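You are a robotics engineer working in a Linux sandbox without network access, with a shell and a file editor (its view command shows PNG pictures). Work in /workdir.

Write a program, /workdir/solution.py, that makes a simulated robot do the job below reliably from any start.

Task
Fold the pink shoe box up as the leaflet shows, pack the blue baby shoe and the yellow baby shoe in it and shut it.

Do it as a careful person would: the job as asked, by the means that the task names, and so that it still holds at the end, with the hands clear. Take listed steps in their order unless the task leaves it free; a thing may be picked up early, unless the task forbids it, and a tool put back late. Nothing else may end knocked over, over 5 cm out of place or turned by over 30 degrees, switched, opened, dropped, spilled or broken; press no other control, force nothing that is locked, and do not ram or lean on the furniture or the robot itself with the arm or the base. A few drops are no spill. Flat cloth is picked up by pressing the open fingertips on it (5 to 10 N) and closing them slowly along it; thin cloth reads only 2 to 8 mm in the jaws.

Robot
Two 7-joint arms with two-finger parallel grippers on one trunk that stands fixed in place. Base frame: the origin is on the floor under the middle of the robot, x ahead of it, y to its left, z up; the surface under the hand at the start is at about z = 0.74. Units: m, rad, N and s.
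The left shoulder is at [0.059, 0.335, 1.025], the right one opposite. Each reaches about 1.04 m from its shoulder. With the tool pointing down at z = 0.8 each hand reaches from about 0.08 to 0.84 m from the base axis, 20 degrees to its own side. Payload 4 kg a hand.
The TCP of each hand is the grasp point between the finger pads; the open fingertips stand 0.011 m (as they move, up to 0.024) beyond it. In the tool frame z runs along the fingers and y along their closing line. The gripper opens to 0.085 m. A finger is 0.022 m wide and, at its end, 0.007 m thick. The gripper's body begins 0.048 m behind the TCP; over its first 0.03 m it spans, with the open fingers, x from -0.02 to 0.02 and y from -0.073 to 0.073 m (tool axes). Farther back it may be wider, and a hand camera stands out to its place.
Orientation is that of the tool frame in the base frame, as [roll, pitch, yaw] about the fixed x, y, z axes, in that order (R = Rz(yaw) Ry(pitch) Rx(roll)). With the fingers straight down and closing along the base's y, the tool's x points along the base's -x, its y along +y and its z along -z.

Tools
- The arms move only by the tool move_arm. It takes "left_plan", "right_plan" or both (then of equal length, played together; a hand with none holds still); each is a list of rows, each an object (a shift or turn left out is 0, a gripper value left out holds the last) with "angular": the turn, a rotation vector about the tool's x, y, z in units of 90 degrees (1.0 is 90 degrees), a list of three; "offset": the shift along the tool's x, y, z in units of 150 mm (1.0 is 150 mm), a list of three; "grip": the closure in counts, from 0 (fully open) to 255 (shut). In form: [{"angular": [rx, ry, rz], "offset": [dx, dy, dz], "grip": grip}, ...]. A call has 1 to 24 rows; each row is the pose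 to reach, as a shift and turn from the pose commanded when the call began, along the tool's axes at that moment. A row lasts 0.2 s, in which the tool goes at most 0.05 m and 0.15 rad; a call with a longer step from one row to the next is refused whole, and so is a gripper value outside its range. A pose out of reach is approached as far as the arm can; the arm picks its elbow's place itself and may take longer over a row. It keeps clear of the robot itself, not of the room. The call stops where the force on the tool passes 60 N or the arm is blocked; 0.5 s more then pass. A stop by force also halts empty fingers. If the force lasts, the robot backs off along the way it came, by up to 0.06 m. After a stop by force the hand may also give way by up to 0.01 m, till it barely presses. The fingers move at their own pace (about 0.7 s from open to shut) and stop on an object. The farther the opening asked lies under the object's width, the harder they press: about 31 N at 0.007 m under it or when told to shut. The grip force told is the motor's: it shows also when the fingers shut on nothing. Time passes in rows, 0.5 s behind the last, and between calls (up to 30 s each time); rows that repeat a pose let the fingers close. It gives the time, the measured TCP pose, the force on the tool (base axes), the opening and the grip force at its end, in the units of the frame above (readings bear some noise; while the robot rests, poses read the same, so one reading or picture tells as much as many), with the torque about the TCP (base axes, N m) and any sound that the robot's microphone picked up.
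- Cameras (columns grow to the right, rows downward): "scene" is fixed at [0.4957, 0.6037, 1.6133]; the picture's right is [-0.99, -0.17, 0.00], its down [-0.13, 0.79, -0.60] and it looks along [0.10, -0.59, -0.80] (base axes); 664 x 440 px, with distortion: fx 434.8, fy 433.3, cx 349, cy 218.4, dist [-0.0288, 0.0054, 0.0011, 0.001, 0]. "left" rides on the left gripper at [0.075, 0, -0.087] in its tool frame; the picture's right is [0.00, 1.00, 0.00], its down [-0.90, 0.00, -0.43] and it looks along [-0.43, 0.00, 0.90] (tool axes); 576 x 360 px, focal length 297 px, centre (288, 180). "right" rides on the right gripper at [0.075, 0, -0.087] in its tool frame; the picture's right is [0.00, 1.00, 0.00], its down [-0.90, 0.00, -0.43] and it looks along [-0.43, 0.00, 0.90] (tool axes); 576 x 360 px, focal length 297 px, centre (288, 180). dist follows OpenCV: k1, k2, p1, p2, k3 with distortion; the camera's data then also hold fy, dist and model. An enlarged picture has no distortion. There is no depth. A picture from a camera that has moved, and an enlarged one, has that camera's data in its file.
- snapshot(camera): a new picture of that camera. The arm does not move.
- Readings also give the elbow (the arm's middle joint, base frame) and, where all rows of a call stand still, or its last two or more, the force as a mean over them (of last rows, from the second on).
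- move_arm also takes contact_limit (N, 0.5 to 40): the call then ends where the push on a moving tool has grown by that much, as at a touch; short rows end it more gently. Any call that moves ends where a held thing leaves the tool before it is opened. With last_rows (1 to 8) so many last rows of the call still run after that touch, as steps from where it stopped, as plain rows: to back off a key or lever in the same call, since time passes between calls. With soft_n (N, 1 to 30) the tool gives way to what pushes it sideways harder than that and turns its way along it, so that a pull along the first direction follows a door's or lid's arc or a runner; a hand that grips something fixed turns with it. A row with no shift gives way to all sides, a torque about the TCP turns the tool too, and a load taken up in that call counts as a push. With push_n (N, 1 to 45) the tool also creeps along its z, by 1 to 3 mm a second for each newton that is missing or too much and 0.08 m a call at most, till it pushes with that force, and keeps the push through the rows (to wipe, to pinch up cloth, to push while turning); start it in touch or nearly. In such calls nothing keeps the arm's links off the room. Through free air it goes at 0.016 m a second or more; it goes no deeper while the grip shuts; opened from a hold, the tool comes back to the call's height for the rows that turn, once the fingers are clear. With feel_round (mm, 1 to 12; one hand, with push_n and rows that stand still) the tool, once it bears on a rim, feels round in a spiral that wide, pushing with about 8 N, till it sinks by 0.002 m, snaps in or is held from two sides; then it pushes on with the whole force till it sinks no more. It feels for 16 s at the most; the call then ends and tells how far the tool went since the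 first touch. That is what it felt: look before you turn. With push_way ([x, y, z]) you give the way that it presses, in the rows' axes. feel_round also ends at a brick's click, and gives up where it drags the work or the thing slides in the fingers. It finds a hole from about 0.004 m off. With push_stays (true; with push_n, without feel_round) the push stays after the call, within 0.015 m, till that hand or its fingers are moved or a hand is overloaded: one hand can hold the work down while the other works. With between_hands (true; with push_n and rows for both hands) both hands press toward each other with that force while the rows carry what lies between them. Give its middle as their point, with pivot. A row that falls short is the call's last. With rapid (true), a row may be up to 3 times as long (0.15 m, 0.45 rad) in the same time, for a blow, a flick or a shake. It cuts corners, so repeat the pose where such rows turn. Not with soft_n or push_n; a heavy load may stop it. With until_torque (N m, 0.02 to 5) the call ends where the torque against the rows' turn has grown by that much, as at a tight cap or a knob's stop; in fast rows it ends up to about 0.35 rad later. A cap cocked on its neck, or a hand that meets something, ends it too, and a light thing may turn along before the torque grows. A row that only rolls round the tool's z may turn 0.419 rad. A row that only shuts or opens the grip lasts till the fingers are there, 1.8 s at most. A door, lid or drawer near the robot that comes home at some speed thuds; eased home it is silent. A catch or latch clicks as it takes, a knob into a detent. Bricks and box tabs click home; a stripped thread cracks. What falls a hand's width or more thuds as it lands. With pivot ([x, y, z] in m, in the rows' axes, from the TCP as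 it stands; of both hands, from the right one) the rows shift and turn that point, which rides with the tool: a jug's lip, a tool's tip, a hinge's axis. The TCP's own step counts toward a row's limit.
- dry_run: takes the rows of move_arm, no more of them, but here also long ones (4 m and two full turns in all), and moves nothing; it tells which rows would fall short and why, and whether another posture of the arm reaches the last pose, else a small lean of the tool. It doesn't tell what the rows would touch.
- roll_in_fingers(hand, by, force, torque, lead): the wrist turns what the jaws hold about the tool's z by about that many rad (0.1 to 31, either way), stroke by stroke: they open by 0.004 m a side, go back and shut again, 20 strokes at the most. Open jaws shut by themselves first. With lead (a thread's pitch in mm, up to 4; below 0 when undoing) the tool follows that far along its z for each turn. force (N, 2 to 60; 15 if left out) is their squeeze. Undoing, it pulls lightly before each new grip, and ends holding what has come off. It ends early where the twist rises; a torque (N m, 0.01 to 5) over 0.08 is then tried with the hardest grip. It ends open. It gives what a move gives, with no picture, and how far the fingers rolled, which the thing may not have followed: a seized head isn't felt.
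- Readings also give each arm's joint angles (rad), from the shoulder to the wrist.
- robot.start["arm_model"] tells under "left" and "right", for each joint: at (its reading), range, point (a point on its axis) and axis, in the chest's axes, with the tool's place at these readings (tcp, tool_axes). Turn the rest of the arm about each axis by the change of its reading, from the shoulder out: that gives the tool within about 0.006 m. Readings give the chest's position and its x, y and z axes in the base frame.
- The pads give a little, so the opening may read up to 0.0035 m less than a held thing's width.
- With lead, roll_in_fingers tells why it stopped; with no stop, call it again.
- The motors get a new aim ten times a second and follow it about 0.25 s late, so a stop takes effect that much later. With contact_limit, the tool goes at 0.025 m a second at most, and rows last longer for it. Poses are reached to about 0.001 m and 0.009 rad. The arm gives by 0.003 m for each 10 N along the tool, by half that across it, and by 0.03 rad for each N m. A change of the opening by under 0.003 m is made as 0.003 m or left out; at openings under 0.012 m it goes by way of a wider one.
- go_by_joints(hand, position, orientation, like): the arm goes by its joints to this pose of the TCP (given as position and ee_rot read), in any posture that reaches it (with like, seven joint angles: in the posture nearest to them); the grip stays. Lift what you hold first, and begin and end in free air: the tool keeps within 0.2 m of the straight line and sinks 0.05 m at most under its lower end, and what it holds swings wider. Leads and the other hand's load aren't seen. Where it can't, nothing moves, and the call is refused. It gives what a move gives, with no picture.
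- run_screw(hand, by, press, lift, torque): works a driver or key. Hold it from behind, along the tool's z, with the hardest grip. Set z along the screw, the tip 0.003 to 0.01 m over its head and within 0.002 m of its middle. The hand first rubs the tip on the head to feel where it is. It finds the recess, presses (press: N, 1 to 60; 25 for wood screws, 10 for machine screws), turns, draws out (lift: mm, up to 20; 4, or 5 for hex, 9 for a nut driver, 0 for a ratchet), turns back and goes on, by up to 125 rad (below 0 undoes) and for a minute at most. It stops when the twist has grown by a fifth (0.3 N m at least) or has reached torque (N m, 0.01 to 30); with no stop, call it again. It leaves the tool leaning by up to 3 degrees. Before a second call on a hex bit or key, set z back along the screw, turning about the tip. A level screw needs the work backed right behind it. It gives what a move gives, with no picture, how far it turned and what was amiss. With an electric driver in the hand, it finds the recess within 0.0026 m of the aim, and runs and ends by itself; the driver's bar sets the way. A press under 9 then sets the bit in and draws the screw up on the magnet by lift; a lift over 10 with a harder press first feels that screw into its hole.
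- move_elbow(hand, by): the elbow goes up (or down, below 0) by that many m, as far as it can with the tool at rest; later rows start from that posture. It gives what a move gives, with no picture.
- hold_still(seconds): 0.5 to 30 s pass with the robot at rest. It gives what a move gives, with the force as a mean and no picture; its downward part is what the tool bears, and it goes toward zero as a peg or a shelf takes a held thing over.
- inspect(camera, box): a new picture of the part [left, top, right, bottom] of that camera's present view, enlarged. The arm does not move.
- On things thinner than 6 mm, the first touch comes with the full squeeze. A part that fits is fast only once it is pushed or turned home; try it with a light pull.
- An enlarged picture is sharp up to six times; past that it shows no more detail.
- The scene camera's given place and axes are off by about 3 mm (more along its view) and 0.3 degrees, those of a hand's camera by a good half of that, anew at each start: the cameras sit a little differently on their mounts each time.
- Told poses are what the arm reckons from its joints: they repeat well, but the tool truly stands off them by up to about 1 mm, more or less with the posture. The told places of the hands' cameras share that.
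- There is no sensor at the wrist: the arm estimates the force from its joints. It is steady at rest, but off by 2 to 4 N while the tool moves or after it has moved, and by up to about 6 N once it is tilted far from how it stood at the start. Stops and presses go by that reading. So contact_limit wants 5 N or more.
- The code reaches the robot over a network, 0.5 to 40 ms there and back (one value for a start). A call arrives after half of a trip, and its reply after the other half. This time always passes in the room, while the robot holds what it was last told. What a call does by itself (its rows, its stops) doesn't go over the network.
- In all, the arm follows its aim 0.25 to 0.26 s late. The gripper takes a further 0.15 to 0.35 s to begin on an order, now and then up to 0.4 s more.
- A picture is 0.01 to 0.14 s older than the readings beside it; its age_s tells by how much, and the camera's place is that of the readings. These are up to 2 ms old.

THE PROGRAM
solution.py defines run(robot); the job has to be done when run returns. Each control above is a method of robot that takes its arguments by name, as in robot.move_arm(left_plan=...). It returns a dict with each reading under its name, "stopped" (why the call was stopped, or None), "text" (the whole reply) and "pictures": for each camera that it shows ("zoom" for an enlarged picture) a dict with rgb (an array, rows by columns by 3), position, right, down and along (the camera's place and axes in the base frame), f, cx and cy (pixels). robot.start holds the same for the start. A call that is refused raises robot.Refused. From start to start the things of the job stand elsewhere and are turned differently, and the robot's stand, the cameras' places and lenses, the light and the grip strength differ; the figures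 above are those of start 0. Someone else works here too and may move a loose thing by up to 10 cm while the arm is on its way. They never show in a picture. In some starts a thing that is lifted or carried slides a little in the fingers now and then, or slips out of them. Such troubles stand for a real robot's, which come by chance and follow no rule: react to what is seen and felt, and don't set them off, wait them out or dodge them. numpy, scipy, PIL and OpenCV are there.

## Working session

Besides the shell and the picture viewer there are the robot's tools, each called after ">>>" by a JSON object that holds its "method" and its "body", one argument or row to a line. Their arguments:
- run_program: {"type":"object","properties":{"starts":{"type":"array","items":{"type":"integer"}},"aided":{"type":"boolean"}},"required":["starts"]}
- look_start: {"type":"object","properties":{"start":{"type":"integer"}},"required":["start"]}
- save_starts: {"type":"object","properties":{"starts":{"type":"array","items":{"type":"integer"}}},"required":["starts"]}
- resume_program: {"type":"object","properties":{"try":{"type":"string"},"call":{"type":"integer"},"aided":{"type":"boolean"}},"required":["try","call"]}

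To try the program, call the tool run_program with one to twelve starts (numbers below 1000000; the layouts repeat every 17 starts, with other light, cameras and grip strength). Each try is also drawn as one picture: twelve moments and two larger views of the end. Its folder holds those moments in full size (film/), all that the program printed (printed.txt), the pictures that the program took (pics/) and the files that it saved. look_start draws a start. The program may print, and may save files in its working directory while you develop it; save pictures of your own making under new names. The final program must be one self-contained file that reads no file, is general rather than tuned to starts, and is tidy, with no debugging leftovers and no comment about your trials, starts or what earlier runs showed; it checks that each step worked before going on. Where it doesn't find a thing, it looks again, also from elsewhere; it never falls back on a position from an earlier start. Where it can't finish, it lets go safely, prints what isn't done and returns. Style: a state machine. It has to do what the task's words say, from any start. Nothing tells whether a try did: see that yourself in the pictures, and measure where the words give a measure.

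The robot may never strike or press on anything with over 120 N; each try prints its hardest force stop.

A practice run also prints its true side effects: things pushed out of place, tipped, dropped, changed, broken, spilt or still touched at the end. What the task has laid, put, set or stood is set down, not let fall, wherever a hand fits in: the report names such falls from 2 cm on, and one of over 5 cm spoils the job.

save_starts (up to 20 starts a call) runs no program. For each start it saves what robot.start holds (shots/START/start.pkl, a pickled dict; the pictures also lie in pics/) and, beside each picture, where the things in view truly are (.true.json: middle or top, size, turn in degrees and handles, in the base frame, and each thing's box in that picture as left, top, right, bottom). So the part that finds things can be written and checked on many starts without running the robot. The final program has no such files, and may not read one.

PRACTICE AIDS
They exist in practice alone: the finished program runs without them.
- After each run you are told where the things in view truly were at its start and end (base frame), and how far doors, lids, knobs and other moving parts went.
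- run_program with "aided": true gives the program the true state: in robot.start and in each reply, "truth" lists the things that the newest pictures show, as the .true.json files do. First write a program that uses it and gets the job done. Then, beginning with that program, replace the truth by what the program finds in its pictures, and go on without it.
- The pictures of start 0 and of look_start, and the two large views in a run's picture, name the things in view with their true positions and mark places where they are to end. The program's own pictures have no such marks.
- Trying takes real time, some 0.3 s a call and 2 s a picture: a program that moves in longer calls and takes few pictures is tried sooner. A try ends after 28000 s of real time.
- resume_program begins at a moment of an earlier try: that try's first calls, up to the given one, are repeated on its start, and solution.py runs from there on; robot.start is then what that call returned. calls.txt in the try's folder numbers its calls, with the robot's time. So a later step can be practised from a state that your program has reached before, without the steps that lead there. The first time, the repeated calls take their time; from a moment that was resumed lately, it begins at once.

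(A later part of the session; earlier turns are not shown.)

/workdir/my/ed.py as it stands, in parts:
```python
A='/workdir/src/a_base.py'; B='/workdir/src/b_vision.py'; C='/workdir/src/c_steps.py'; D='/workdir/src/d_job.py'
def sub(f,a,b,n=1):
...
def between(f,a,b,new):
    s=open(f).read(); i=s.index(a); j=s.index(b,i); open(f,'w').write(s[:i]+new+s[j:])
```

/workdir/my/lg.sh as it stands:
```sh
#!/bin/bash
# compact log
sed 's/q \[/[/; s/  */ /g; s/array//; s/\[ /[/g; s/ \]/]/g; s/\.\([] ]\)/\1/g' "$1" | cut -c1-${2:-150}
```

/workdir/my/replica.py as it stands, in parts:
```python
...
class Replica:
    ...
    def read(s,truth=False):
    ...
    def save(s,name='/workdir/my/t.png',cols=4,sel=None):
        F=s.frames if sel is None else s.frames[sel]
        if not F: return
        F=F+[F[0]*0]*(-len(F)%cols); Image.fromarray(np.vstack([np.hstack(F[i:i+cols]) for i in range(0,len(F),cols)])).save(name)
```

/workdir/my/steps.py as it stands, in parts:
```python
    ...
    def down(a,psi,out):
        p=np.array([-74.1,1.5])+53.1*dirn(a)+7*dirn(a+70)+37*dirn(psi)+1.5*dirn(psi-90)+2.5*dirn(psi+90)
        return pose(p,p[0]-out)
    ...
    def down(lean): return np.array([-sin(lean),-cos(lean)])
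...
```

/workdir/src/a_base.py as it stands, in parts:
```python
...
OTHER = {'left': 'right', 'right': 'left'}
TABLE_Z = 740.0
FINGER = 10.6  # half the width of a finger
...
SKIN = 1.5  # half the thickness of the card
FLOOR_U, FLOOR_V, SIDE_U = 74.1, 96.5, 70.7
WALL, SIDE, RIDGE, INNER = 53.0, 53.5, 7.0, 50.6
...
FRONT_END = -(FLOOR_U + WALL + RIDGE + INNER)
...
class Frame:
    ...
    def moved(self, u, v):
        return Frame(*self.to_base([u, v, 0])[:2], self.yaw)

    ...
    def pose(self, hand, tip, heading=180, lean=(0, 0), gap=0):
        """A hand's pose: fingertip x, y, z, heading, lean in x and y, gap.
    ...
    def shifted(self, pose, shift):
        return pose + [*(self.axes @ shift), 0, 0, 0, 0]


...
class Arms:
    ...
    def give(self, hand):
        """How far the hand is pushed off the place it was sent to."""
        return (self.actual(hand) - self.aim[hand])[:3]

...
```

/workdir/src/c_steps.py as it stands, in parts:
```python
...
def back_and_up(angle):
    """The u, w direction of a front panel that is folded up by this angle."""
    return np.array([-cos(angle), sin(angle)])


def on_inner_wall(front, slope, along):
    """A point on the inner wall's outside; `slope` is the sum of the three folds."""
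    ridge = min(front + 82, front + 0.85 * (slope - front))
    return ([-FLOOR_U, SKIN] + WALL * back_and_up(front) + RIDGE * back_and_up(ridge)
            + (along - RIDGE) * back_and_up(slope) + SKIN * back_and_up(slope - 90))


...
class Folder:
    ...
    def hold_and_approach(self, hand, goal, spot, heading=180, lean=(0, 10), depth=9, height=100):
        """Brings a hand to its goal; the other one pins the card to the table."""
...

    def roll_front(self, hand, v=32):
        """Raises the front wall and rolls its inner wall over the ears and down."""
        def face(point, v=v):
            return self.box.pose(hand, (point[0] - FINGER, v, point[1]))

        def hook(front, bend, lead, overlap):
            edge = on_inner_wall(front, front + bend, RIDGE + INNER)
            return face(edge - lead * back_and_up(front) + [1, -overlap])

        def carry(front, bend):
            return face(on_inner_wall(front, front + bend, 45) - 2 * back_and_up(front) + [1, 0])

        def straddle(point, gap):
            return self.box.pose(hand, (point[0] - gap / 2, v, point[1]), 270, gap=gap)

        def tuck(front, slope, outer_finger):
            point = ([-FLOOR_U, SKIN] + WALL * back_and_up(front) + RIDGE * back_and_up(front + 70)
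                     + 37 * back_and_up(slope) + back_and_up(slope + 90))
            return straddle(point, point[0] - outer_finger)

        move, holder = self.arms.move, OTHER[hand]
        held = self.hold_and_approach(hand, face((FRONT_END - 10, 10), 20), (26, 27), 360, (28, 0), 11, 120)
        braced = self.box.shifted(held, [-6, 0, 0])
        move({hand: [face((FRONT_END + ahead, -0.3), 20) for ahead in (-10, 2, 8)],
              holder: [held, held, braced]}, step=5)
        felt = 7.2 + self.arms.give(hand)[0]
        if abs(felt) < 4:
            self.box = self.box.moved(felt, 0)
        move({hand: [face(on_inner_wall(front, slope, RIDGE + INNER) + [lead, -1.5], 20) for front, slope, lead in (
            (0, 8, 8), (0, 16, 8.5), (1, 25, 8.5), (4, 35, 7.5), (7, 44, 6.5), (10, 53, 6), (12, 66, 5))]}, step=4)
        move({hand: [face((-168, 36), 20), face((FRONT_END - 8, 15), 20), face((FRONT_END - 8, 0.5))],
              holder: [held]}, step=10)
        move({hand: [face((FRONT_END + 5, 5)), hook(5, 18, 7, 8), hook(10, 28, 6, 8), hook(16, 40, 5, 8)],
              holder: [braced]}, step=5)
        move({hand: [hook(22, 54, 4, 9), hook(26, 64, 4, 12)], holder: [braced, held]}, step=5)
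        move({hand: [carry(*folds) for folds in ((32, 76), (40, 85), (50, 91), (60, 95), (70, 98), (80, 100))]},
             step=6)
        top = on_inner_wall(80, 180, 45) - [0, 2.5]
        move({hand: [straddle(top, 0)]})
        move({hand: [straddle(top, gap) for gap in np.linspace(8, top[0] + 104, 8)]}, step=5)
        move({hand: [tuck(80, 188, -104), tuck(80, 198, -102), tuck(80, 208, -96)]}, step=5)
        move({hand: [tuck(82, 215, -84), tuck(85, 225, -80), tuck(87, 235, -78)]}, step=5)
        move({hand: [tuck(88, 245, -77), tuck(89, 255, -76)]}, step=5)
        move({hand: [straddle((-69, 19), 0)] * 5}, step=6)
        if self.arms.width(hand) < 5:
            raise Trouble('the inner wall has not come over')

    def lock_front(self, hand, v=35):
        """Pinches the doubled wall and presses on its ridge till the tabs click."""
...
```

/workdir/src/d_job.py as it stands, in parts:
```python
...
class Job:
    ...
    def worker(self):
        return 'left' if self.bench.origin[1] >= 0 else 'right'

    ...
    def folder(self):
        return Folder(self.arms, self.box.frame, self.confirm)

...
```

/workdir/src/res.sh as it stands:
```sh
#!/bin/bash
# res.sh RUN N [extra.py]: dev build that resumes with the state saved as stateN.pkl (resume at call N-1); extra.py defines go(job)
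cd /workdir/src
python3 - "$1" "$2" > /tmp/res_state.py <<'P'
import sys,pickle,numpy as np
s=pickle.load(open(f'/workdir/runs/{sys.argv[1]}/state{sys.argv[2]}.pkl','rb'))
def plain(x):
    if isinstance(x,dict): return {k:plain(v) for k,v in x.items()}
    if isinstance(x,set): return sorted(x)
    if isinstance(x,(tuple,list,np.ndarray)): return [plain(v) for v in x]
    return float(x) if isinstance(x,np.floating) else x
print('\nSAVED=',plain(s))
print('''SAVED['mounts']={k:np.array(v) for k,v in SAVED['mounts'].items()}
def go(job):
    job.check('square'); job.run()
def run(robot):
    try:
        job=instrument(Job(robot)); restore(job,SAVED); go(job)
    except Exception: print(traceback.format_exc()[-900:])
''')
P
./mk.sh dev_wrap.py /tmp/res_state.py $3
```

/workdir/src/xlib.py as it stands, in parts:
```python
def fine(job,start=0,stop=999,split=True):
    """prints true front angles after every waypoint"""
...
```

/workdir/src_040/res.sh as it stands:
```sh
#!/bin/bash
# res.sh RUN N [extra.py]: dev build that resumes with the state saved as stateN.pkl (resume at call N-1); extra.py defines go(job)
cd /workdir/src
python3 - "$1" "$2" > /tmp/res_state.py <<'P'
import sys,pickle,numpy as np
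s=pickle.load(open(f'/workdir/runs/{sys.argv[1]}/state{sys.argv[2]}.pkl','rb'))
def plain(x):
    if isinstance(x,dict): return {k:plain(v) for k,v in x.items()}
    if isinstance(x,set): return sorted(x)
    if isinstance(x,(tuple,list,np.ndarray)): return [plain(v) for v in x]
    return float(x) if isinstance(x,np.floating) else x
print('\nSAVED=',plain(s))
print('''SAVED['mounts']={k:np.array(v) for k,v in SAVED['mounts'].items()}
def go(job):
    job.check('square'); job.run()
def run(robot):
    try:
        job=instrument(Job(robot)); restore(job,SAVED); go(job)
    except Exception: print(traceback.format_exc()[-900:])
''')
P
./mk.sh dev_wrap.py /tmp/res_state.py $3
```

```bash
cd /workdir; sed -n 128,142p runs/044_start53/log.txt > /tmp/l.txt; my/lg.sh /tmp/l.txt 210; echo; sed -n 141,198p runs/044_start50/log.txt | grep -v " l " > /tmp/l.txt; my/lg.sh /tmp/l.txt 85; ls runs/044_start53/ runs/044_start53/film | head -70 | tr '\n' ' '
```

```text
121 206.5 r [180.8 -46.2 860 179.7 0 0 0] give [-0.4 0.3 -0.4] w 0.0 F [1.2 1 -1.5] j [27 23 -52 124 25 45 85]
121 206.5 l [412.4 -0.5 860 359.7 28 -0.2 0] give [-0.3 -0.3 0] w 0.0 F [1.1 -3.5 0.6] j [49 54 36 67 -37 96 -13]
LOOK 18 n 124 misfit before [0.008, 0.0]
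125 211.2 r [180.8 -46.2 750 179.7 0 0 0] give [0.6 -0.5 -0.4] w 0.0 F [0 0.2 -1.1] j [44 36 -31 131 47 25 66]
125 211.2 l [412.4 -0.5 754 359.7 28 -0.2 0] give [0.4 -0.5 0.1] w 0.0 F [1.4 -4.1 3.3] j [21 62 -25 68 5 76 -40]
126 212.5 l [412.4 -0.5 729 359.7 28 -0.2 0] give [-0 -0 17.9] w 0.0 F [-4.6 4.6 37.4] j [21 63 -25 68 5 75 -40]
127 214.6 r [198.8 -46.3 739.7 179.7 0 0 0] give [-14.2 0.2 0.4] w 0.0 F [-24.9 2.5 4.6] j [42 38 -31 130 48 24 68]
127 214.6 l [406.4 -0.5 729 359.7 28 -0.2 0] give [6 -0.1 17.8] w 0.0 F [3.4 5.3 34.8] j [21 62 -26 69 7 74 -41]
 TEXT 128 ['stopped in row 4 (left hand): the force on the tool passed its limit at 60 N (the readings']
128 215.9 r [192.9 -46.8 743.5 179.8 1.4 0.3 0] give [0 0 0] w 0.0 F [1.4 0.5 -0.7] j [40 38 -32 130 47 25 69]
129 218.8 l [413.9 -0.5 865 359.8 27.1 -0.2 0] give [0.3 -0.5 -0.7] w 0.0 F [0.2 -2.2 1.8] j [21 53 -27 65 4 87 -43]
130 221.9 r [193.1 -46.9 865 179.8 1.2 0.2 0] give [-0.4 -0.7 0.8] w 0.0 F [0 0.1 -1.3] j [22 24 -54 122 25 47 88]
131 225.2 l [346.3 102.6 955 180 10 0 0] give [0.6 -0.3 -0.1] w 0.0 F [0.6 -0.5 1] j [-13 49 -89 97 39 86 100]
131 225.2 r [346.3 -157.4 955 180 10 0 0] give [-0.7 -0.2 1] w 0.0 F [-0.4 1.4 -0.5] j [-17 26 -62 102 17 73 130]
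LOOK 19 n 134 misfit before [0.0, 0.0]

130 232.9 r [189.6 -48.1 860 179.4 0 0 0] give [0 -0.6 -0.1] w 0.0 F [0.4 1 0.4] j [2
LOOK 18 n 133 misfit before [0.021, 0.0]
134 237.5 r [189.6 -48.1 750 179.4 0 0 0] give [-0.4 -0.8 0.2] w 0.0 F [-0.1 1.4 -0.3
136 240.9 r [207.6 -48.3 739.7 179.4 0 0 0] give [-7.8 -1.4 0.5] w 0.0 F [-15.6 0.2 2
137 245.7 r [237.1 -48.6 802.6 179.4 0 0 0] give [-0.8 -0.3 0.5] w 0.0 F [-4.5 1.1 -1
138 248.2 r [190.9 -60.1 740.5 179.4 0 0 0] give [-0.1 -0.7 -0.4] w 0.0 F [0.7 0.5 0.
139 251.9 r [230.3 -60.5 793.2 179.4 0 0 0] give [-0.5 -0.4 0.4] w 0.0 F [-2.9 2.9 -1
140 254.2 r [263.8 -60.9 808.5 179.4 0 0 0] give [-1.2 -0.2 0.8] w 0.0 F [-3.7 2.2 0.
141 258.4 r [346.3 -61.7 795.4 179.4 0 0 0] give [-2.4 0.5 3.4] w 0.0 F [-7.7 1.4 9.1
142 261.5 r [355.5 -61.8 794.9 89.4 0 0 0] give [1.2 1.9 4.5] w 0.0 F [-1.8 5.2 3.9] 
143 263.6 r [322.9 -61.5 794.9 89.4 0 0 65.4] give [2.7 1.4 4.7] w 66.5 F [2 2.5 7.2]
144 265.8 r [323.7 -61.5 778.9 89.4 0 0 51] give [1.4 1.4 2.9] w 55.9 F [1.8 4 4] j [
145 267.8 r [330.2 -61.6 766.3 89.4 0 0 28] give [3.7 0.7 7.8] w 42.8 F [0.6 -0.4 15]
146 268.7 r [326.2 -61.5 761 89.4 0 0 16.1] give [5.7 0.9 10.6] w 42.3 F [3.8 0.3 20.
147 270.2 r [325.2 -61.5 759 89.4 0 0 0] give [6.3 0.9 11.5] w 42.8 F [5.5 -2 22] j [
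148 271.6 r [324.1 -64.5 761 89.4 0 0 12] give [6.3 4.1 9.1] w 42.8 F [4.6 4.5 17.6] 
149 274.7 r [324.1 -64.5 761 89.4 -0.2 -20 12] give [5 4.2 8.8] w 42.3 F [2.2 7.4 20.
150 280.8 r [324.1 -64.5 761 89.4 -0.2 -20 0] give [4.7 3.9 8.6] w 42.3 F [1.7 7.1 19
152 289.8 r [324.1 -64.5 761 89.4 -0.2 -20 15] give [2.9 3.2 9.3] w 34.5 F [-0.5 5.3 
155 300.5 r [324.1 -64.5 761 89.4 -0.2 -20 0] give [2.9 2.8 9.4] w 34.5 F [-0.8 5 20.
156 307.5 r [324.1 -64.5 761 89.4 -0.2 -20 15] give [3.1 2.6 6.9] w 35.2 F [2.4 4.7 1
158 315.2 r [324.1 -64.5 761 89.4 -0.2 -20 0] give [3.1 2.2 6.9] w 35.2 F [2.8 4.1 17
159 321.7 r [324.1 -64.5 761 89.4 -0.2 -20 15] give [3.1 2.2 6.7] w 35.2 F [0.2 3 15.
162 331.7 r [324.1 -64.5 761 89.4 -0.2 -20 0] give [2.9 1.9 6.6] w 35.2 F [-0.4 3.3 1
164 339.8 r [324.1 -64.5 761 89.4 -0.2 -20 15] give [2.8 1.6 6.2] w 35.7 F [-0.9 1.8 
167 349.8 r [324.1 -64.5 761 89.4 -0.2 -20 0] give [2.7 1.4 5.9] w 35.7 F [-1 1.5 14.
168 356.3 r [324.1 -64.5 761 89.4 -0.2 -20 15] give [2.2 1.7 5.1] w 35.2 F [0.5 2 11.
170 364.0 r [324.1 -64.5 761 89.4 -0.2 -20 0] give [2.1 1.5 5] w 35.2 F [1.1 2 10.8] 
171 370.5 r [324.1 -64.5 761 89.4 -0.2 -20 15] give [1.8 1.2 4.7] w 35.2 F [1.4 1.3 1
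 TEXT 174 ['stopped in row 3 (right hand): the held thing left the tool; the commande
175 378.3 r [323.9 -84.5 841 89.4 -0.2 -20 30] give [-0.5 0.4 -2.1] w 29.2 F [0.4 1.9
176 379.1 r [323.9 -84.5 865 89.4 -0.2 -20 30] give [0.2 -0.2 -2] w 28.8 F [0.3 0.2 -
177 383.1 r [355.1 -160.3 955 180 10 0 0] give [0.7 0.2 -1.7] w 0.0 F [-1.3 2.2 -3] j
LOOK 19 n 181 misfit before [0.247, 0.222]
runs/044_start53/: calls.txt film film.png log.txt pics printed.txt solution.py state101.pkl state120.pkl state134.pkl state167.pkl state181.pkl state196.pkl state20.pkl state209.pkl state222.pkl state235.pkl state248.pkl state271.pkl state33.pkl state45.pkl state51.pkl state6.pkl state67.pkl state81.pkl v01.pkl v02.pkl v03.pkl v04.pkl v05.pkl v06.pkl v07.pkl v08.pkl v09.pkl v10.pkl v11.pkl v12.pkl v13.pkl v14.pkl v15.pkl v16.pkl v17.pkl v18.pkl v19.pkl v20.pkl v21.pkl v22.pkl v23.pkl v24.pkl v25.pkl v26.pkl v27.pkl v28.pkl v29.pkl v30.pkl v31.pkl v32.pkl v33.pkl v34.pkl v35.pkl  runs/044_start53/film: 00_0s.png 01_20s.png 02_44s.png 03_72s.png 04_94s.png 05_122s.png 06_166s.png 
```

```bash
cd /workdir; ls runs/044_start50/film; ls runs/044_start50/pics | wc -l; ls runs/044_start50/pics | sed -n 1,400p | awk -F_ '$1>=138 && $1<=150' | grep png | tr '\n' ' '
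```

```text
00_0s.png
01_32s.png
02_56s.png
03_90s.png
04_117s.png
05_169s.png
06_213s.png
07_300s.png
08_378s.png
09_519s.png
10_609s.png
11_682s.png
150
```

```bash
cd /workdir; python3 -c "
from PIL import Image
a=Image.open('runs/044_start50/film/07_300s.png'); b=Image.open('runs/044_start50/film/08_378s.png'); print(a.size)
W,H=a.size
im=Image.new('RGB',(2*W,H)); im.paste(a,(0,0)); im.paste(b,(W,0)); im.save('my/t.png')"
```

```text
(640, 400)
```

View /workdir/my/t.png

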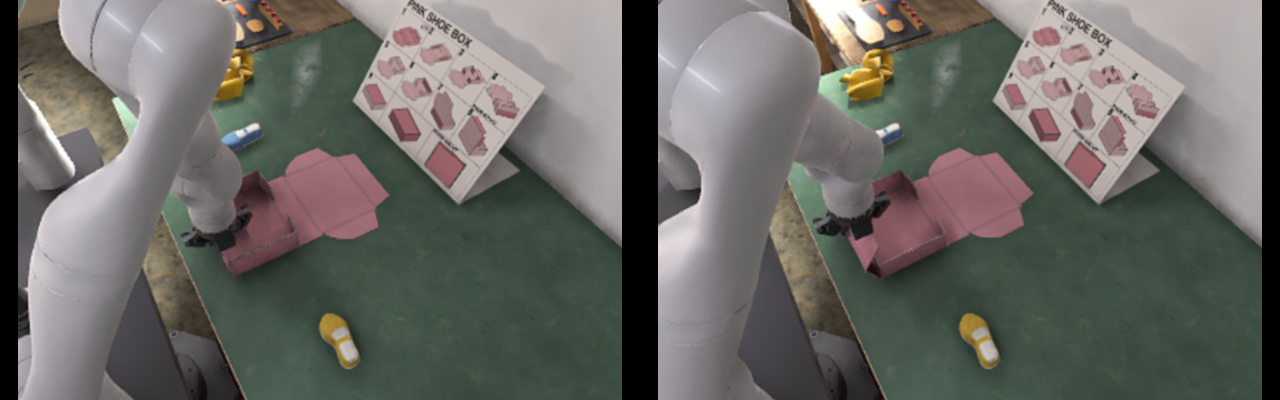

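```bash
cd /workdir; cat my/ed.py
python3 - <<'E'
import sys; sys.path.insert(0,'/workdir/my')
p='/workdir/src/c_steps.py'; s=open(p).read()
a=s.index("    def roll_front(self"); b=s.index("        top = on_inner_wall(80, 180, 45)")
new='''    def roll_front(self, hand, v=32):
        """Raises the front wall and rolls its inner wall over the ears and down."""
        def face(point, v=20):
            return self.box.pose(hand, (point[0] - FINGER, v, point[1]))

        def stroke(overlap, way, v=20):
            """The edge's way as front fold, slope and the finger's lead; the fingertip stays under it."""
            points = [on_inner_wall(front, slope, RIDGE + INNER) + [lead, -overlap] for front, slope, lead in way]
            return [face(np.maximum(point, [-np.inf, -0.3]), v) for point in points]

        def back_off(path, w):
            return [face((FRONT_END - 8, path[-1][2] - TABLE_Z)), face((FRONT_END - 8, w))]

        def carry(front, slope):
            return face(on_inner_wall(front, slope, 40) + 1.5 * back_and_up(slope + 90), v)

        def straddle(point, gap):
            return self.box.pose(hand, (point[0] - gap / 2, v, point[1]), 270, gap=gap)

        def tuck(front, slope, outer_finger):
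            point = ([-FLOOR_U, SKIN] + WALL * back_and_up(front) + RIDGE * back_and_up(front + 70)
                     + 37 * back_and_up(slope) + back_and_up(slope + 90))
            return straddle(point, point[0] - outer_finger)

        move, holder = self.arms.move, OTHER[hand]
        held = self.hold_and_approach(hand, face((FRONT_END - 10, 10)), (26, 27), 360, (28, 0), 11, 120)
        braced = self.box.shifted(held, [-6, 0, 0])
        move({hand: [face((FRONT_END + ahead, w)) for ahead, w in ((-10, 1.5), (-2, 1.5), (1, -0.3), (8, -0.3))],
              holder: [held, held, held, braced]}, step=5)
        felt = 7.2 + self.arms.give(hand)[0]
        if abs(felt) < 5:
            self.box = self.box.moved(felt, 0)
        path = stroke(1.5, ((0, 8, 8), (0, 16, 8.5), (1, 25, 8.5), (4, 35, 7.5), (7, 44, 6.5)))
        move({hand: path}, step=4)
        move({hand: back_off(path, 1.5), holder: [held]}, step=12)
        path = stroke(4, ((0, 4, -1), (0, 4, 6), (0, 16, 7), (2, 28, 6.5), (5, 42, 5.5), (8, 60, 4), (10, 84, 2.5)))
        move({hand: path, holder: [held, braced, braced, braced, braced, held]}, step=5)
        move({hand: back_off(path, 6)}, step=15)
        move({hand: stroke(18, ((0, 26, 0), (3, 42, 2), (8, 62, 3), (13, 86, 3)), v)}, step=6)
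        move({hand: [carry(front, front + 78) for front in range(24, 85, 12)]}, step=6)
'''
s=s[:a]+new+s[b:]
s=s.replace("""        top = on_inner_wall(80, 180, 45) - [0, 2.5]
""","""        top = on_inner_wall(84, 180, 42) - [0, 2]
        move({hand: [face(top, v)]}, step=6)
""")
open(p,'w').write(s)
E
cat > src/x1.py <<'E'
def go(job):
    fine(job,2,20,split=(5,7,8,12,13,14))
    f=job.folder()
    try: f.roll_front(job.worker()); f.lock_front(job.worker())
    except Trouble as t: print(t)
E
cd src; cat xlib.py x1.py > /tmp/x.py; ./res.sh 044_start51 94 /tmp/x.py
```

```text
A='/workdir/src/a_base.py'; B='/workdir/src/b_vision.py'; C='/workdir/src/c_steps.py'; D='/workdir/src/d_job.py'
def sub(f,a,b,n=1):
    s=open(f).read(); assert s.count(a)>=1,(f,a); open(f,'w').write(s.replace(a,b) if n==0 else s.replace(a,b,n))
def between(f,a,b,new):
    s=open(f).read(); i=s.index(a); j=s.index(b,i); open(f,'w').write(s[:i]+new+s[j:])
```

>>> {"method": "resume_program", "body": {
  "try": "044_start51",
  "call": 93,
  "aided": true
}}

```text
start 51: the program ran to its end; ended at 235 s after 82 calls; force stops 0; side effects: shoe box front is still touched; shoe box roll is still touched; shoe box inner is still touched; picture: runs/046_start51/film.png
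truly, at the start (base frame, m): pink shoe box middle [0.545, -0.054, 0.741], turned -51.0 degrees; blue baby shoe middle [0.525, 0.328, 0.755], turned 90.0 degrees; pink shoe box inside top [0.546, -0.053, 0.743], turned -51.0 degrees; yellow baby shoe middle [0.461, -0.307, 0.755], turned 69.0 degrees; pink shoe box left back ear middle [0.547, 0.104, 0.741], turned to 0.0 degrees (shut 90.0, open 0.0); pink shoe box left lid wing middle [0.631, 0.158, 0.741], turned to 0.0 degrees (shut 90.0, open 0.0); pink shoe box left side middle [0.468, 0.042, 0.741], turned to 0.0 degrees (shut 90.0, open 0.0); pink shoe box inner wall middle [0.42, -0.154, 0.741], turned to 0.0 degrees (shut 90.0, open 0.0); pink shoe box wall top middle [0.443, -0.136, 0.741], turned to -0.0 degrees (shut 90.0, open 0.0); pink shoe box front wall middle [0.466, -0.117, 0.741], turned to -0.0 degrees (shut 90.0, open 0.0); pink shoe box back wall middle [0.624, 0.009, 0.741], turned to -0.0 degrees (shut 90.0, open 0.0); pink shoe box lid middle [0.698, 0.068, 0.741], turned to 0.0 degrees (shut 90.0, open 0.0); pink shoe box right front ear middle [0.544, -0.213, 0.741], turned to -0.0 degrees (shut 90.0, open 0.0); pink shoe box left front ear middle [0.39, -0.02, 0.741], turned to -0.0 degrees (shut 90.0, open 0.0); pink shoe box lid flap middle [0.77, 0.125, 0.741], turned to 0.0 degrees (shut 90.0, open 0.0); pink shoe box right side middle [0.622, -0.15, 0.741], turned to 0.0 degrees (shut 90.0, open 0.0)
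truly, at the end (base frame, m): pink shoe box middle [0.389, 0.006, 0.741], turned -91.0 degrees; blue baby shoe middle [0.525, 0.328, 0.755], turned 90.0 degrees; pink shoe box inside top [0.391, 0.006, 0.743], turned -91.0 degrees; yellow baby shoe middle [0.461, -0.307, 0.755], turned 69.0 degrees; pink shoe box left front ear middle [0.319, 0.075, 0.769], turned to 89.5 degrees (shut 90.0, open 0.0); pink shoe box wall top middle [0.318, 0.007, 0.795], turned to 83.1 degrees (shut 90.0, open 0.0); pink shoe box inner wall middle [0.328, 0.007, 0.77], turned to 82.9 degrees (shut 90.0, open 0.0); pink shoe box front wall middle [0.315, 0.007, 0.768], turned to 88.8 degrees (shut 90.0, open 0.0); pink shoe box right front ear middle [0.317, -0.061, 0.769], turned to 89.5 degrees (shut 90.0, open 0.0); pink shoe box right side middle [0.388, -0.091, 0.768], turned to 88.8 degrees (shut 90.0, open 0.0); pink shoe box left side middle [0.391, 0.103, 0.768], turned to 88.7 degrees (shut 90.0, open 0.0); pink shoe box left back ear middle [0.464, 0.073, 0.769], turned to 84.4 degrees (shut 90.0, open 0.0); pink shoe box right back ear middle [0.462, -0.063, 0.769], turned to 84.2 degrees (shut 90.0, open 0.0); pink shoe box back wall middle [0.49, 0.005, 0.742], turned to 0.0 degrees (shut 90.0, open 0.0); pink shoe box lid middle [0.586, 0.003, 0.742], turned to -0.0 degrees (shut 90.0, open 0.0); pink shoe box right lid wing middle [0.587, -0.109, 0.742], turned to 0.1 degrees (shut 90.0, open 0.0)
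truly, parts that move: pink shoe box left back ear turns from 90 (shut) to 0 (open) degrees: 0 at the start, 0 to 84.5 on the way, 84.4 at the end; pink shoe box left lid wing turns from 90 (shut) to 0 (open) degrees: 0 at the start, 0 to 0.1 on the way, 0.1 at the end; pink shoe box left side turns from 90 (shut) to 0 (open) degrees: 0 at the start, 0 to 90 on the way, 88.7 at the end; pink shoe box inner wall turns from 90 (shut) to 0 (open) degrees: 0 at the start, -0.9 to 82.9 on the way, 82.9 at the end; pink shoe box wall top turns from 90 (shut) to 0 (open) degrees: -0 at the start, -0.6 to 92.4 on the way, 83.1 at the end; pink shoe box front wall turns from 90 (shut) to 0 (open) degrees: -0 at the start, -0.1 to 88.8 on the way, 88.8 at the end; pink shoe box back wall turns from 90 (shut) to 0 (open) degrees: -0 at the start, -0 to 0.2 on the way, 0 at the end; pink shoe box lid turns from 90 (shut) to 0 (open) degrees: 0 at the start, -0.1 to 0 on the way, -0 at the end
end
```

```bash
cd /workdir; cat $(ls -d runs/* | tail -1)/fine.txt
```

```text
2 tip -194.8 -0.9 gap 0 give -7.5 -0.6 | box 1 FW 0 WT -1 IW -0 ears 84 83
3 tip -179.2 44.9 gap 0 give -5.2 0.0 | box 2 FW 6 WT 24 IW 15 ears 84 83
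4 tip -204.5 1.6 gap 0 give -0.9 0.1 | box 2 FW -0 WT 6 IW -0 ears 84 83
5 tip -197.0 -0.1 gap 0 give -0.4 -0.0 | box 2 FW -0 WT 6 IW -0 ears 84 83
5 tip -194.1 -0.5 gap 0 give -4.6 -0.4 | box 2 FW -0 WT 5 IW -1 ears 84 83
5 tip -192.0 11.8 gap 0 give -5.1 0.1 | box 2 FW 1 WT 11 IW 4 ears 84 83
5 tip -187.9 25.2 gap 0 give -4.7 0.6 | box 2 FW 4 WT 17 IW 8 ears 84 83
5 tip -181.1 39.4 gap 0 give -4.6 0.4 | box 2 FW 8 WT 21 IW 11 ears 84 83
5 tip -168.0 53.9 gap 0 give -3.6 0.4 | box 2 FW 11 WT 33 IW 14 ears 84 83
5 tip -145.8 63.6 gap 0 give -2.3 0.0 | box 2 FW 12 WT 56 IW 14 ears 84 83
6 tip -204.4 6.1 gap 0 give -0.8 0.1 | box 2 FW -0 WT 24 IW -0 ears 84 83
7 tip -191.6 7.8 gap 0 give -1.0 0.8 | box 2 FW -0 WT 24 IW -0 ears 84 83
7 tip -182.0 23.7 gap 0 give -1.8 0.6 | box 2 FW 3 WT 33 IW 3 ears 84 83
7 tip -165.2 41.4 gap 0 give -1.5 0.9 | box 2 FW 7 WT 47 IW 8 ears 84 83
7 tip -142.0 53.1 gap 0 give -1.6 0.5 | box 2 FW 12 WT 62 IW 11 ears 84 83
8 tip -128.3 62.7 gap 0 give -1.8 0.4 | box 3 FW 22 WT 65 IW 11 ears 84 83
8 tip -114.7 70.3 gap 0 give -1.7 0.7 | box 3 FW 34 WT 67 IW 10 ears 84 83
8 tip -99.8 75.1 gap 0 give -1.6 1.1 | box 3 FW 45 WT 68 IW 10 ears 84 83
8 tip -84.2 76.2 gap 0 give -1.3 1.1 | box 3 FW 56 WT 70 IW 9 ears 84 83
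8 tip -68.2 73.8 gap 0 give -0.6 0.7 | box 3 FW 68 WT 72 IW 9 ears 85 85
8 tip -53.6 68.9 gap 0 give -0.5 1.0 | box 3 FW 80 WT 73 IW 9 ears 93 92
9 tip -47.8 57.8 gap 0 give 0.9 2.3 | box 3 FW 83 WT 83 IW 13 ears 97 96
10 tip -39.1 56.8 gap 0 give -0.9 1.3 | box 3 FW 82 WT 88 IW 9 ears 94 93
11 tip -69.9 57.0 gap 67 give 1.3 1.6 | box 3 FW 83 WT 88 IW 9 ears 89 89
12 tip -71.3 53.4 gap 65 give 1.4 2.3 | box 3 FW 81 WT 92 IW 10 ears 89 89
12 tip -70.0 50.2 gap 61 give 2.5 5.3 | box 3 FW 81 WT 91 IW 16 ears 89 89
12 tip -67.1 43.8 gap 54 give 3.7 4.8 | box 3 FW 82 WT 80 IW 38 ears 89 89
13 tip -61.9 39.6 gap 40 give 3.1 4.3 | box 3 FW 84 WT 74 IW 53 ears 89 89
13 tip -61.2 32.8 gap 34 give 2.6 2.4 | box 3 FW 86 WT 74 IW 65 ears 89 89
13 tip -61.9 27.6 gap 29 give 2.4 1.3 | box 3 FW 88 WT 81 IW 67 ears 90 90
14 tip -63.7 24.0 gap 24 give 2.5 0.9 | box 3 FW 88 WT 86 IW 72 ears 90 90
14 tip -64.0 22.3 gap 19 give 4.2 1.3 | box 3 FW 89 WT 89 IW 75 ears 90 90
15 tip -64.4 22.6 gap 18 give 4.9 3.6 | box 3 FW 89 WT 86 IW 78 ears 90 90
16 tip -70.4 22.5 gap 18 give -0.1 1.5 | box -4 FW 89 WT 86 IW 78 ears 90 90
17 tip -69.8 24.7 gap 19 give 0.5 3.7 | box -3 FW 89 WT 86 IW 79 ears 90 90
18 tip -70.1 24.9 gap 18 give 0.2 3.9 | box -3 FW 89 WT 84 IW 82 ears 90 90
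19 tip -70.2 24.9 gap 18 give 0.1 3.9 | box -3 FW 89 WT 83 IW 83 ears 90 90
20 tip -70.2 24.2 gap 18 give 0.1 3.2 | box -3 FW 89 WT 83 IW 83 ears 90 90
```

```bash
cd /workdir
cat > src/x1.py <<'E'
def go(job):
    fine(job,12,40,split=(16,17,18))
    f=job.folder(); hand=job.worker(); move=job.arms.move
    def pinch(gap,lean=0,w=19,u=-69): return f.box.pose(hand,(u,32,w),270,(lean,0),gap)
    try:
        f.roll_front(hand)
        move({hand:[pinch(0,-5),pinch(0,-10),pinch(0,-10),pinch(0,-5),pinch(0,0),pinch(0,5),pinch(0,0)]},turn=3)
        move({hand:[pinch(15),pinch(15),pinch(15)]})
        move({hand:[pinch(0),pinch(0),pinch(0),pinch(15),pinch(15),pinch(30),pinch(30)]})
    except Trouble as t: print(t)
E
cd src; cat xlib.py x1.py > /tmp/x.py; ./res.sh 044_start51 94 /tmp/x.py
```

```text
(no output)
```

>>> {"method": "resume_program", "body": {
  "try": "044_start51",
  "call": 93,
  "aided": true
}}

```text
start 51: the program ran to its end; ended at 229 s after 58 calls; force stops 0; side effects: shoe box is still touched; picture: runs/047_start51/film.png
truly, at the start (base frame, m): pink shoe box middle [0.545, -0.054, 0.741], turned -51.0 degrees; blue baby shoe middle [0.525, 0.328, 0.755], turned 90.0 degrees; pink shoe box inside top [0.546, -0.053, 0.743], turned -51.0 degrees; yellow baby shoe middle [0.461, -0.307, 0.755], turned 69.0 degrees; pink shoe box left back ear middle [0.547, 0.104, 0.741], turned to 0.0 degrees (shut 90.0, open 0.0); pink shoe box left lid wing middle [0.631, 0.158, 0.741], turned to 0.0 degrees (shut 90.0, open 0.0); pink shoe box left side middle [0.468, 0.042, 0.741], turned to 0.0 degrees (shut 90.0, open 0.0); pink shoe box inner wall middle [0.42, -0.154, 0.741], turned to 0.0 degrees (shut 90.0, open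 0.0); pink shoe box wall top middle [0.443, -0.136, 0.741], turned to -0.0 degrees (shut 90.0, open 0.0); pink shoe box front wall middle [0.466, -0.117, 0.741], turned to -0.0 degrees (shut 90.0, open 0.0); pink shoe box back wall middle [0.624, 0.009, 0.741], turned to -0.0 degrees (shut 90.0, open 0.0); pink shoe box lid middle [0.698, 0.068, 0.741], turned to 0.0 degrees (shut 90.0, open 0.0); pink shoe box right front ear middle [0.544, -0.213, 0.741], turned to -0.0 degrees (shut 90.0, open 0.0); pink shoe box left front ear middle [0.39, -0.02, 0.741], turned to -0.0 degrees (shut 90.0, open 0.0); pink shoe box lid flap middle [0.77, 0.125, 0.741], turned to 0.0 degrees (shut 90.0, open 0.0); pink shoe box right side middle [0.622, -0.15, 0.741], turned to 0.0 degrees (shut 90.0, open 0.0)
truly, at the end (base frame, m): pink shoe box middle [0.395, 0.003, 0.741], turned -91.0 degrees; pink shoe box inside top [0.396, 0.003, 0.743], turned -91.0 degrees; yellow baby shoe middle [0.461, -0.307, 0.755], turned 69.0 degrees; pink shoe box inner wall middle [0.329, 0.004, 0.771], turned to 105.8 degrees (shut 90.0, open 0.0); pink shoe box wall top middle [0.323, 0.004, 0.796], turned to 69.8 degrees (shut 90.0, open 0.0); pink shoe box front wall middle [0.32, 0.004, 0.768], turned to 89.6 degrees (shut 90.0, open 0.0); pink shoe box left front ear middle [0.325, 0.072, 0.769], turned to 89.6 degrees (shut 90.0, open 0.0); pink shoe box right back ear middle [0.467, -0.066, 0.769], turned to 84.2 degrees (shut 90.0, open 0.0); pink shoe box back wall middle [0.495, 0.002, 0.741], turned to 0.2 degrees (shut 90.0, open 0.0); pink shoe box right side middle [0.393, -0.094, 0.768], turned to 88.4 degrees (shut 90.0, open 0.0); pink shoe box left side middle [0.396,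 0.1, 0.768], turned to 88.4 degrees (shut 90.0, open 0.0); pink shoe box right front ear middle [0.323, -0.064, 0.769], turned to 89.6 degrees (shut 90.0, open 0.0); pink shoe box left back ear middle [0.469, 0.07, 0.769], turned to 84.4 degrees (shut 90.0, open 0.0); pink shoe box lid middle [0.591, 0.0, 0.742], turned to -0.2 degrees (shut 90.0, open 0.0); pink shoe box right lid wing middle [0.593, -0.112, 0.742], turned to 0.1 degrees (shut 90.0, open 0.0); pink shoe box left lid wing middle [0.595, 0.112, 0.742], turned to 0.1 degrees (shut 90.0, open 0.0)
truly, parts that move: pink shoe box left back ear turns from 90 (shut) to 0 (open) degrees: 0 at the start, 0 to 84.5 on the way, 84.4 at the end; pink shoe box left lid wing turns from 90 (shut) to 0 (open) degrees: 0 at the start, 0 to 0.1 on the way, 0.1 at the end; pink shoe box left side turns from 90 (shut) to 0 (open) degrees: 0 at the start, 0 to 89.9 on the way, 88.4 at the end; pink shoe box inner wall turns from 90 (shut) to 0 (open) degrees: 0 at the start, -0.5 to 105.9 on the way, 105.8 at the end; pink shoe box wall top turns from 90 (shut) to 0 (open) degrees: -0 at the start, -0.8 to 89.6 on the way, 69.8 at the end; pink shoe box front wall turns from 90 (shut) to 0 (open) degrees: -0 at the start, -0.1 to 90.5 on the way, 89.6 at the end; pink shoe box back wall turns from 90 (shut) to 0 (open) degrees: -0 at the start, -0 to 0.2 on the way, 0.2 at the end; pink shoe box lid turns from 90 (shut) to 0 (open) degrees: 0 at the start, -0.2 to 0 on the way, -0.2 at the end
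```

```bash
cd /workdir; cat $(ls -d runs/* | tail -1)/fine.txt
```

```text
12 tip -67.0 43.1 gap 54 give 3.8 4.1 | box 3 FW 83 WT 82 IW 37 ears 89 89
13 tip -62.8 27.8 gap 29 give 1.5 1.5 | box 3 FW 88 WT 84 IW 66 ears 90 90
14 tip -64.2 24.1 gap 19 give 4.1 3.1 | box 3 FW 89 WT 90 IW 73 ears 90 90
15 tip -64.2 24.2 gap 19 give 5.1 5.2 | box 3 FW 89 WT 89 IW 74 ears 90 90
16 tip -64.3 23.8 gap 18 give 5.0 4.8 | box 3 FW 89 WT 86 IW 78 ears 90 90
16 tip -64.9 23.1 gap 18 give 4.4 4.1 | box 3 FW 89 WT 83 IW 82 ears 90 90
16 tip -64.9 23.1 gap 18 give 4.4 4.1 | box 3 FW 89 WT 83 IW 83 ears 90 90
16 tip -65.0 23.5 gap 17 give 4.3 4.5 | box 3 FW 89 WT 83 IW 83 ears 90 90
16 tip -65.2 24.0 gap 17 give 4.1 5.0 | box 3 FW 89 WT 83 IW 83 ears 90 90
16 tip -64.7 24.6 gap 18 give 4.6 5.6 | box 3 FW 90 WT 78 IW 88 ears 91 91
16 tip -65.8 24.4 gap 16 give 3.5 5.4 | box 3 FW 89 WT 79 IW 90 ears 90 90
17 tip -65.5 19.7 gap 17 give 3.8 0.7 | box 3 FW 89 WT 79 IW 90 ears 90 90
17 tip -65.6 19.7 gap 17 give 3.7 0.7 | box 3 FW 89 WT 79 IW 90 ears 90 90
17 tip -65.6 19.7 gap 17 give 3.7 0.7 | box 3 FW 89 WT 79 IW 90 ears 90 90
18 tip -65.9 20.2 gap 15 give 3.4 1.2 | box 3 FW 89 WT 75 IW 96 ears 90 90
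18 tip -66.0 20.2 gap 15 give 3.3 1.2 | box 3 FW 89 WT 74 IW 97 ears 90 90
18 tip -66.2 20.2 gap 14 give 3.1 1.2 | box 3 FW 89 WT 74 IW 98 ears 90 90
18 tip -69.0 19.9 gap 16 give 0.3 0.9 | box 3 FW 90 WT 70 IW 106 ears 90 90
18 tip -69.1 19.8 gap 16 give 0.2 0.8 | box 3 FW 90 WT 70 IW 106 ears 90 90
18 tip -70.0 19.2 gap 30 give -0.7 0.2 | box 3 FW 90 WT 70 IW 106 ears 90 90
18 tip -69.9 19.2 gap 30 give -0.6 0.2 | box 3 FW 90 WT 70 IW 106 ears 90 90
```

```bash
cd /workdir; python3 - <<'E'
import sys; sys.path.insert(0,'/workdir/my')
from ed import *
between(C,"        move({hand: [tuck(88, 245, -77)","    def lock_front",'''        move({hand: [straddle(point, 29) for point in ((-55, 26), (-60, 26), (-64, 26), (-68, 26), (-71, 25), (-74, 23), (-74, 20))]}, step=2)
        move({hand: [straddle((-60, 22), 29)]}, step=5)

''')
E
cat > src/x1.py <<'E'
def go(job):
    fine(job,13,40,split=(14,))
    f=job.folder(); hand=job.worker(); move=job.arms.move
    try:
        f.roll_front(hand)
    except Trouble as t: print(t)
E
cd src; cat xlib.py x1.py > /tmp/x.py; ./res.sh 044_start51 94 /tmp/x.py
```

```text
(no output)
```

>>> {"method": "resume_program", "body": {
  "try": "044_start51",
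  "call": 93,
  "aided": true
}}

```text
start 51: the program ran to its end; ended at 220 s after 35 calls; force stops 0; side effects: shoe box is still touched; shoe box inner is still touched; picture: runs/048_start51/film.png
truly, at the start (base frame, m): pink shoe box middle [0.545, -0.054, 0.741], turned -51.0 degrees; blue baby shoe middle [0.525, 0.328, 0.755], turned 90.0 degrees; pink shoe box inside top [0.546, -0.053, 0.743], turned -51.0 degrees; yellow baby shoe middle [0.461, -0.307, 0.755], turned 69.0 degrees; pink shoe box left back ear middle [0.547, 0.104, 0.741], turned to 0.0 degrees (shut 90.0, open 0.0); pink shoe box left lid wing middle [0.631, 0.158, 0.741], turned to 0.0 degrees (shut 90.0, open 0.0); pink shoe box left side middle [0.468, 0.042, 0.741], turned to 0.0 degrees (shut 90.0, open 0.0); pink shoe box inner wall middle [0.42, -0.154, 0.741], turned to 0.0 degrees (shut 90.0, open 0.0); pink shoe box wall top middle [0.443, -0.136, 0.741], turned to -0.0 degrees (shut 90.0, open 0.0); pink shoe box front wall middle [0.466, -0.117, 0.741], turned to -0.0 degrees (shut 90.0, open 0.0); pink shoe box back wall middle [0.624, 0.009, 0.741], turned to -0.0 degrees (shut 90.0, open 0.0); pink shoe box lid middle [0.698, 0.068, 0.741], turned to 0.0 degrees (shut 90.0, open 0.0); pink shoe box right front ear middle [0.544, -0.213, 0.741], turned to -0.0 degrees (shut 90.0, open 0.0); pink shoe box left front ear middle [0.39, -0.02, 0.741], turned to -0.0 degrees (shut 90.0, open 0.0); pink shoe box lid flap middle [0.77, 0.125, 0.741], turned to 0.0 degrees (shut 90.0, open 0.0); pink shoe box right side middle [0.622, -0.15, 0.741], turned to 0.0 degrees (shut 90.0, open 0.0)
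truly, at the end (base frame, m): pink shoe box middle [0.392, 0.003, 0.741], turned -90.0 degrees; pink shoe box inside top [0.394, 0.003, 0.743], turned -90.0 degrees; yellow baby shoe middle [0.461, -0.307, 0.755], turned 69.0 degrees; pink shoe box wall top middle [0.32, 0.003, 0.795], turned to 81.8 degrees (shut 90.0, open 0.0); pink shoe box front wall middle [0.317, 0.003, 0.768], turned to 88.6 degrees (shut 90.0, open 0.0); pink shoe box inner wall middle [0.331, 0.003, 0.771], turned to 81.6 degrees (shut 90.0, open 0.0); pink shoe box left front ear middle [0.32, 0.07, 0.768], turned to 89.5 degrees (shut 90.0, open 0.0); pink shoe box right back ear middle [0.466, -0.064, 0.768], turned to 84.3 degrees (shut 90.0, open 0.0); pink shoe box back wall middle [0.493, 0.004, 0.741], turned to 0.2 degrees (shut 90.0, open 0.0); pink shoe box right side middle [0.393, -0.093, 0.768], turned to 89.7 degrees (shut 90.0, open 0.0); pink shoe box left side middle [0.391, 0.1, 0.768], turned to 89.7 degrees (shut 90.0, open 0.0); pink shoe box right front ear middle [0.321, -0.064, 0.768], turned to 89.5 degrees (shut 90.0, open 0.0); pink shoe box left back ear middle [0.465, 0.071, 0.768], turned to 84.4 degrees (shut 90.0, open 0.0); pink shoe box lid middle [0.588, 0.005, 0.742], turned to -0.2 degrees (shut 90.0, open 0.0); pink shoe box right lid wing middle [0.592, -0.107, 0.742], turned to 0.1 degrees (shut 90.0, open 0.0); pink shoe box left lid wing middle [0.591, 0.117, 0.742], turned to 0.1 degrees (shut 90.0, open 0.0)
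truly, parts that move: pink shoe box left back ear turns from 90 (shut) to 0 (open) degrees: 0 at the start, 0 to 84.5 on the way, 84.4 at the end; pink shoe box left lid wing turns from 90 (shut) to 0 (open) degrees: 0 at the start, 0 to 0.1 on the way, 0.1 at the end; pink shoe box left side turns from 90 (shut) to 0 (open) degrees: 0 at the start, 0 to 89.9 on the way, 89.7 at the end; pink shoe box inner wall turns from 90 (shut) to 0 (open) degrees: 0 at the start, -0.5 to 84.6 on the way, 81.6 at the end; pink shoe box wall top turns from 90 (shut) to 0 (open) degrees: -0 at the start, -0.8 to 88 on the way, 81.8 at the end; pink shoe box front wall turns from 90 (shut) to 0 (open) degrees: -0 at the start, -0.1 to 88.8 on the way, 88.6 at the end; pink shoe box back wall turns from 90 (shut) to 0 (open) degrees: -0 at the start, -0 to 0.2 on the way, 0.2 at the end; pink shoe box lid turns from 90 (shut) to 0 (open) degrees: 0 at the start, -0.2 to 0 on the way, -0.2 at the end
```

```bash
cd /workdir; cat $(ls -d runs/* | tail -1)/fine.txt
```

```text
13 tip -62.9 27.5 gap 29 give 1.4 1.2 | box 3 FW 88 WT 83 IW 67 ears 90 90
14 tip -66.9 26.0 gap 30 give 2.9 -0.0 | box 3 FW 88 WT 83 IW 74 ears 90 90
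14 tip -71.4 25.7 gap 30 give 3.4 -0.3 | box 3 FW 89 WT 84 IW 81 ears 90 90
14 tip -72.5 26.7 gap 31 give 6.3 0.7 | box 3 FW 89 WT 84 IW 81 ears 90 90
14 tip -74.8 26.8 gap 32 give 8.0 0.8 | box 1 FW 89 WT 84 IW 82 ears 90 90
14 tip -76.4 26.6 gap 32 give 9.4 1.6 | box 1 FW 89 WT 83 IW 83 ears 90 90
14 tip -77.4 26.5 gap 33 give 11.4 3.5 | box -0 FW 89 WT 82 IW 84 ears 90 90
14 tip -77.8 26.4 gap 33 give 11.0 6.4 | box -0 FW 89 WT 82 IW 85 ears 90 90
15 tip -73.8 22.3 gap 33 give 1.0 0.3 | box -0 FW 89 WT 82 IW 82 ears 90 90
```

```bash
cd /workdir; python3 - <<'E'
import sys; sys.path.insert(0,'/workdir/my')
from ed import *
between(C,"        move({hand: [straddle(point, 29)","    def lock_front",'''        move({hand: [straddle((-50, 20), 30), straddle((-52, 11), 27), straddle((-52, 11), 27)]}, step=5)
        move({hand: [straddle((-69, 11), 0)] * 5}, step=6)

''')
E
cat > src/x1.py <<'E'
def go(job):
    fine(job,13,40,split=(14,))
    f=job.folder(); hand=job.worker(); move=job.arms.move
    def pinch(gap,lean=0,w=11,u=-69): return f.box.pose(hand,(u,32,w),270,(lean,0),gap)
    try:
        f.roll_front(hand)
        for gap,w in ((0,11),(18,11),(0,11),(18,11),(18,21),(0,21),(18,21),(30,21)):
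            move({hand:[pinch(gap,0,w)]*4})
    except Trouble as t: print(t)
E
cd src; cat xlib.py x1.py > /tmp/x.py; ./res.sh 044_start51 94 /tmp/x.py
```

```text
(no output)
```

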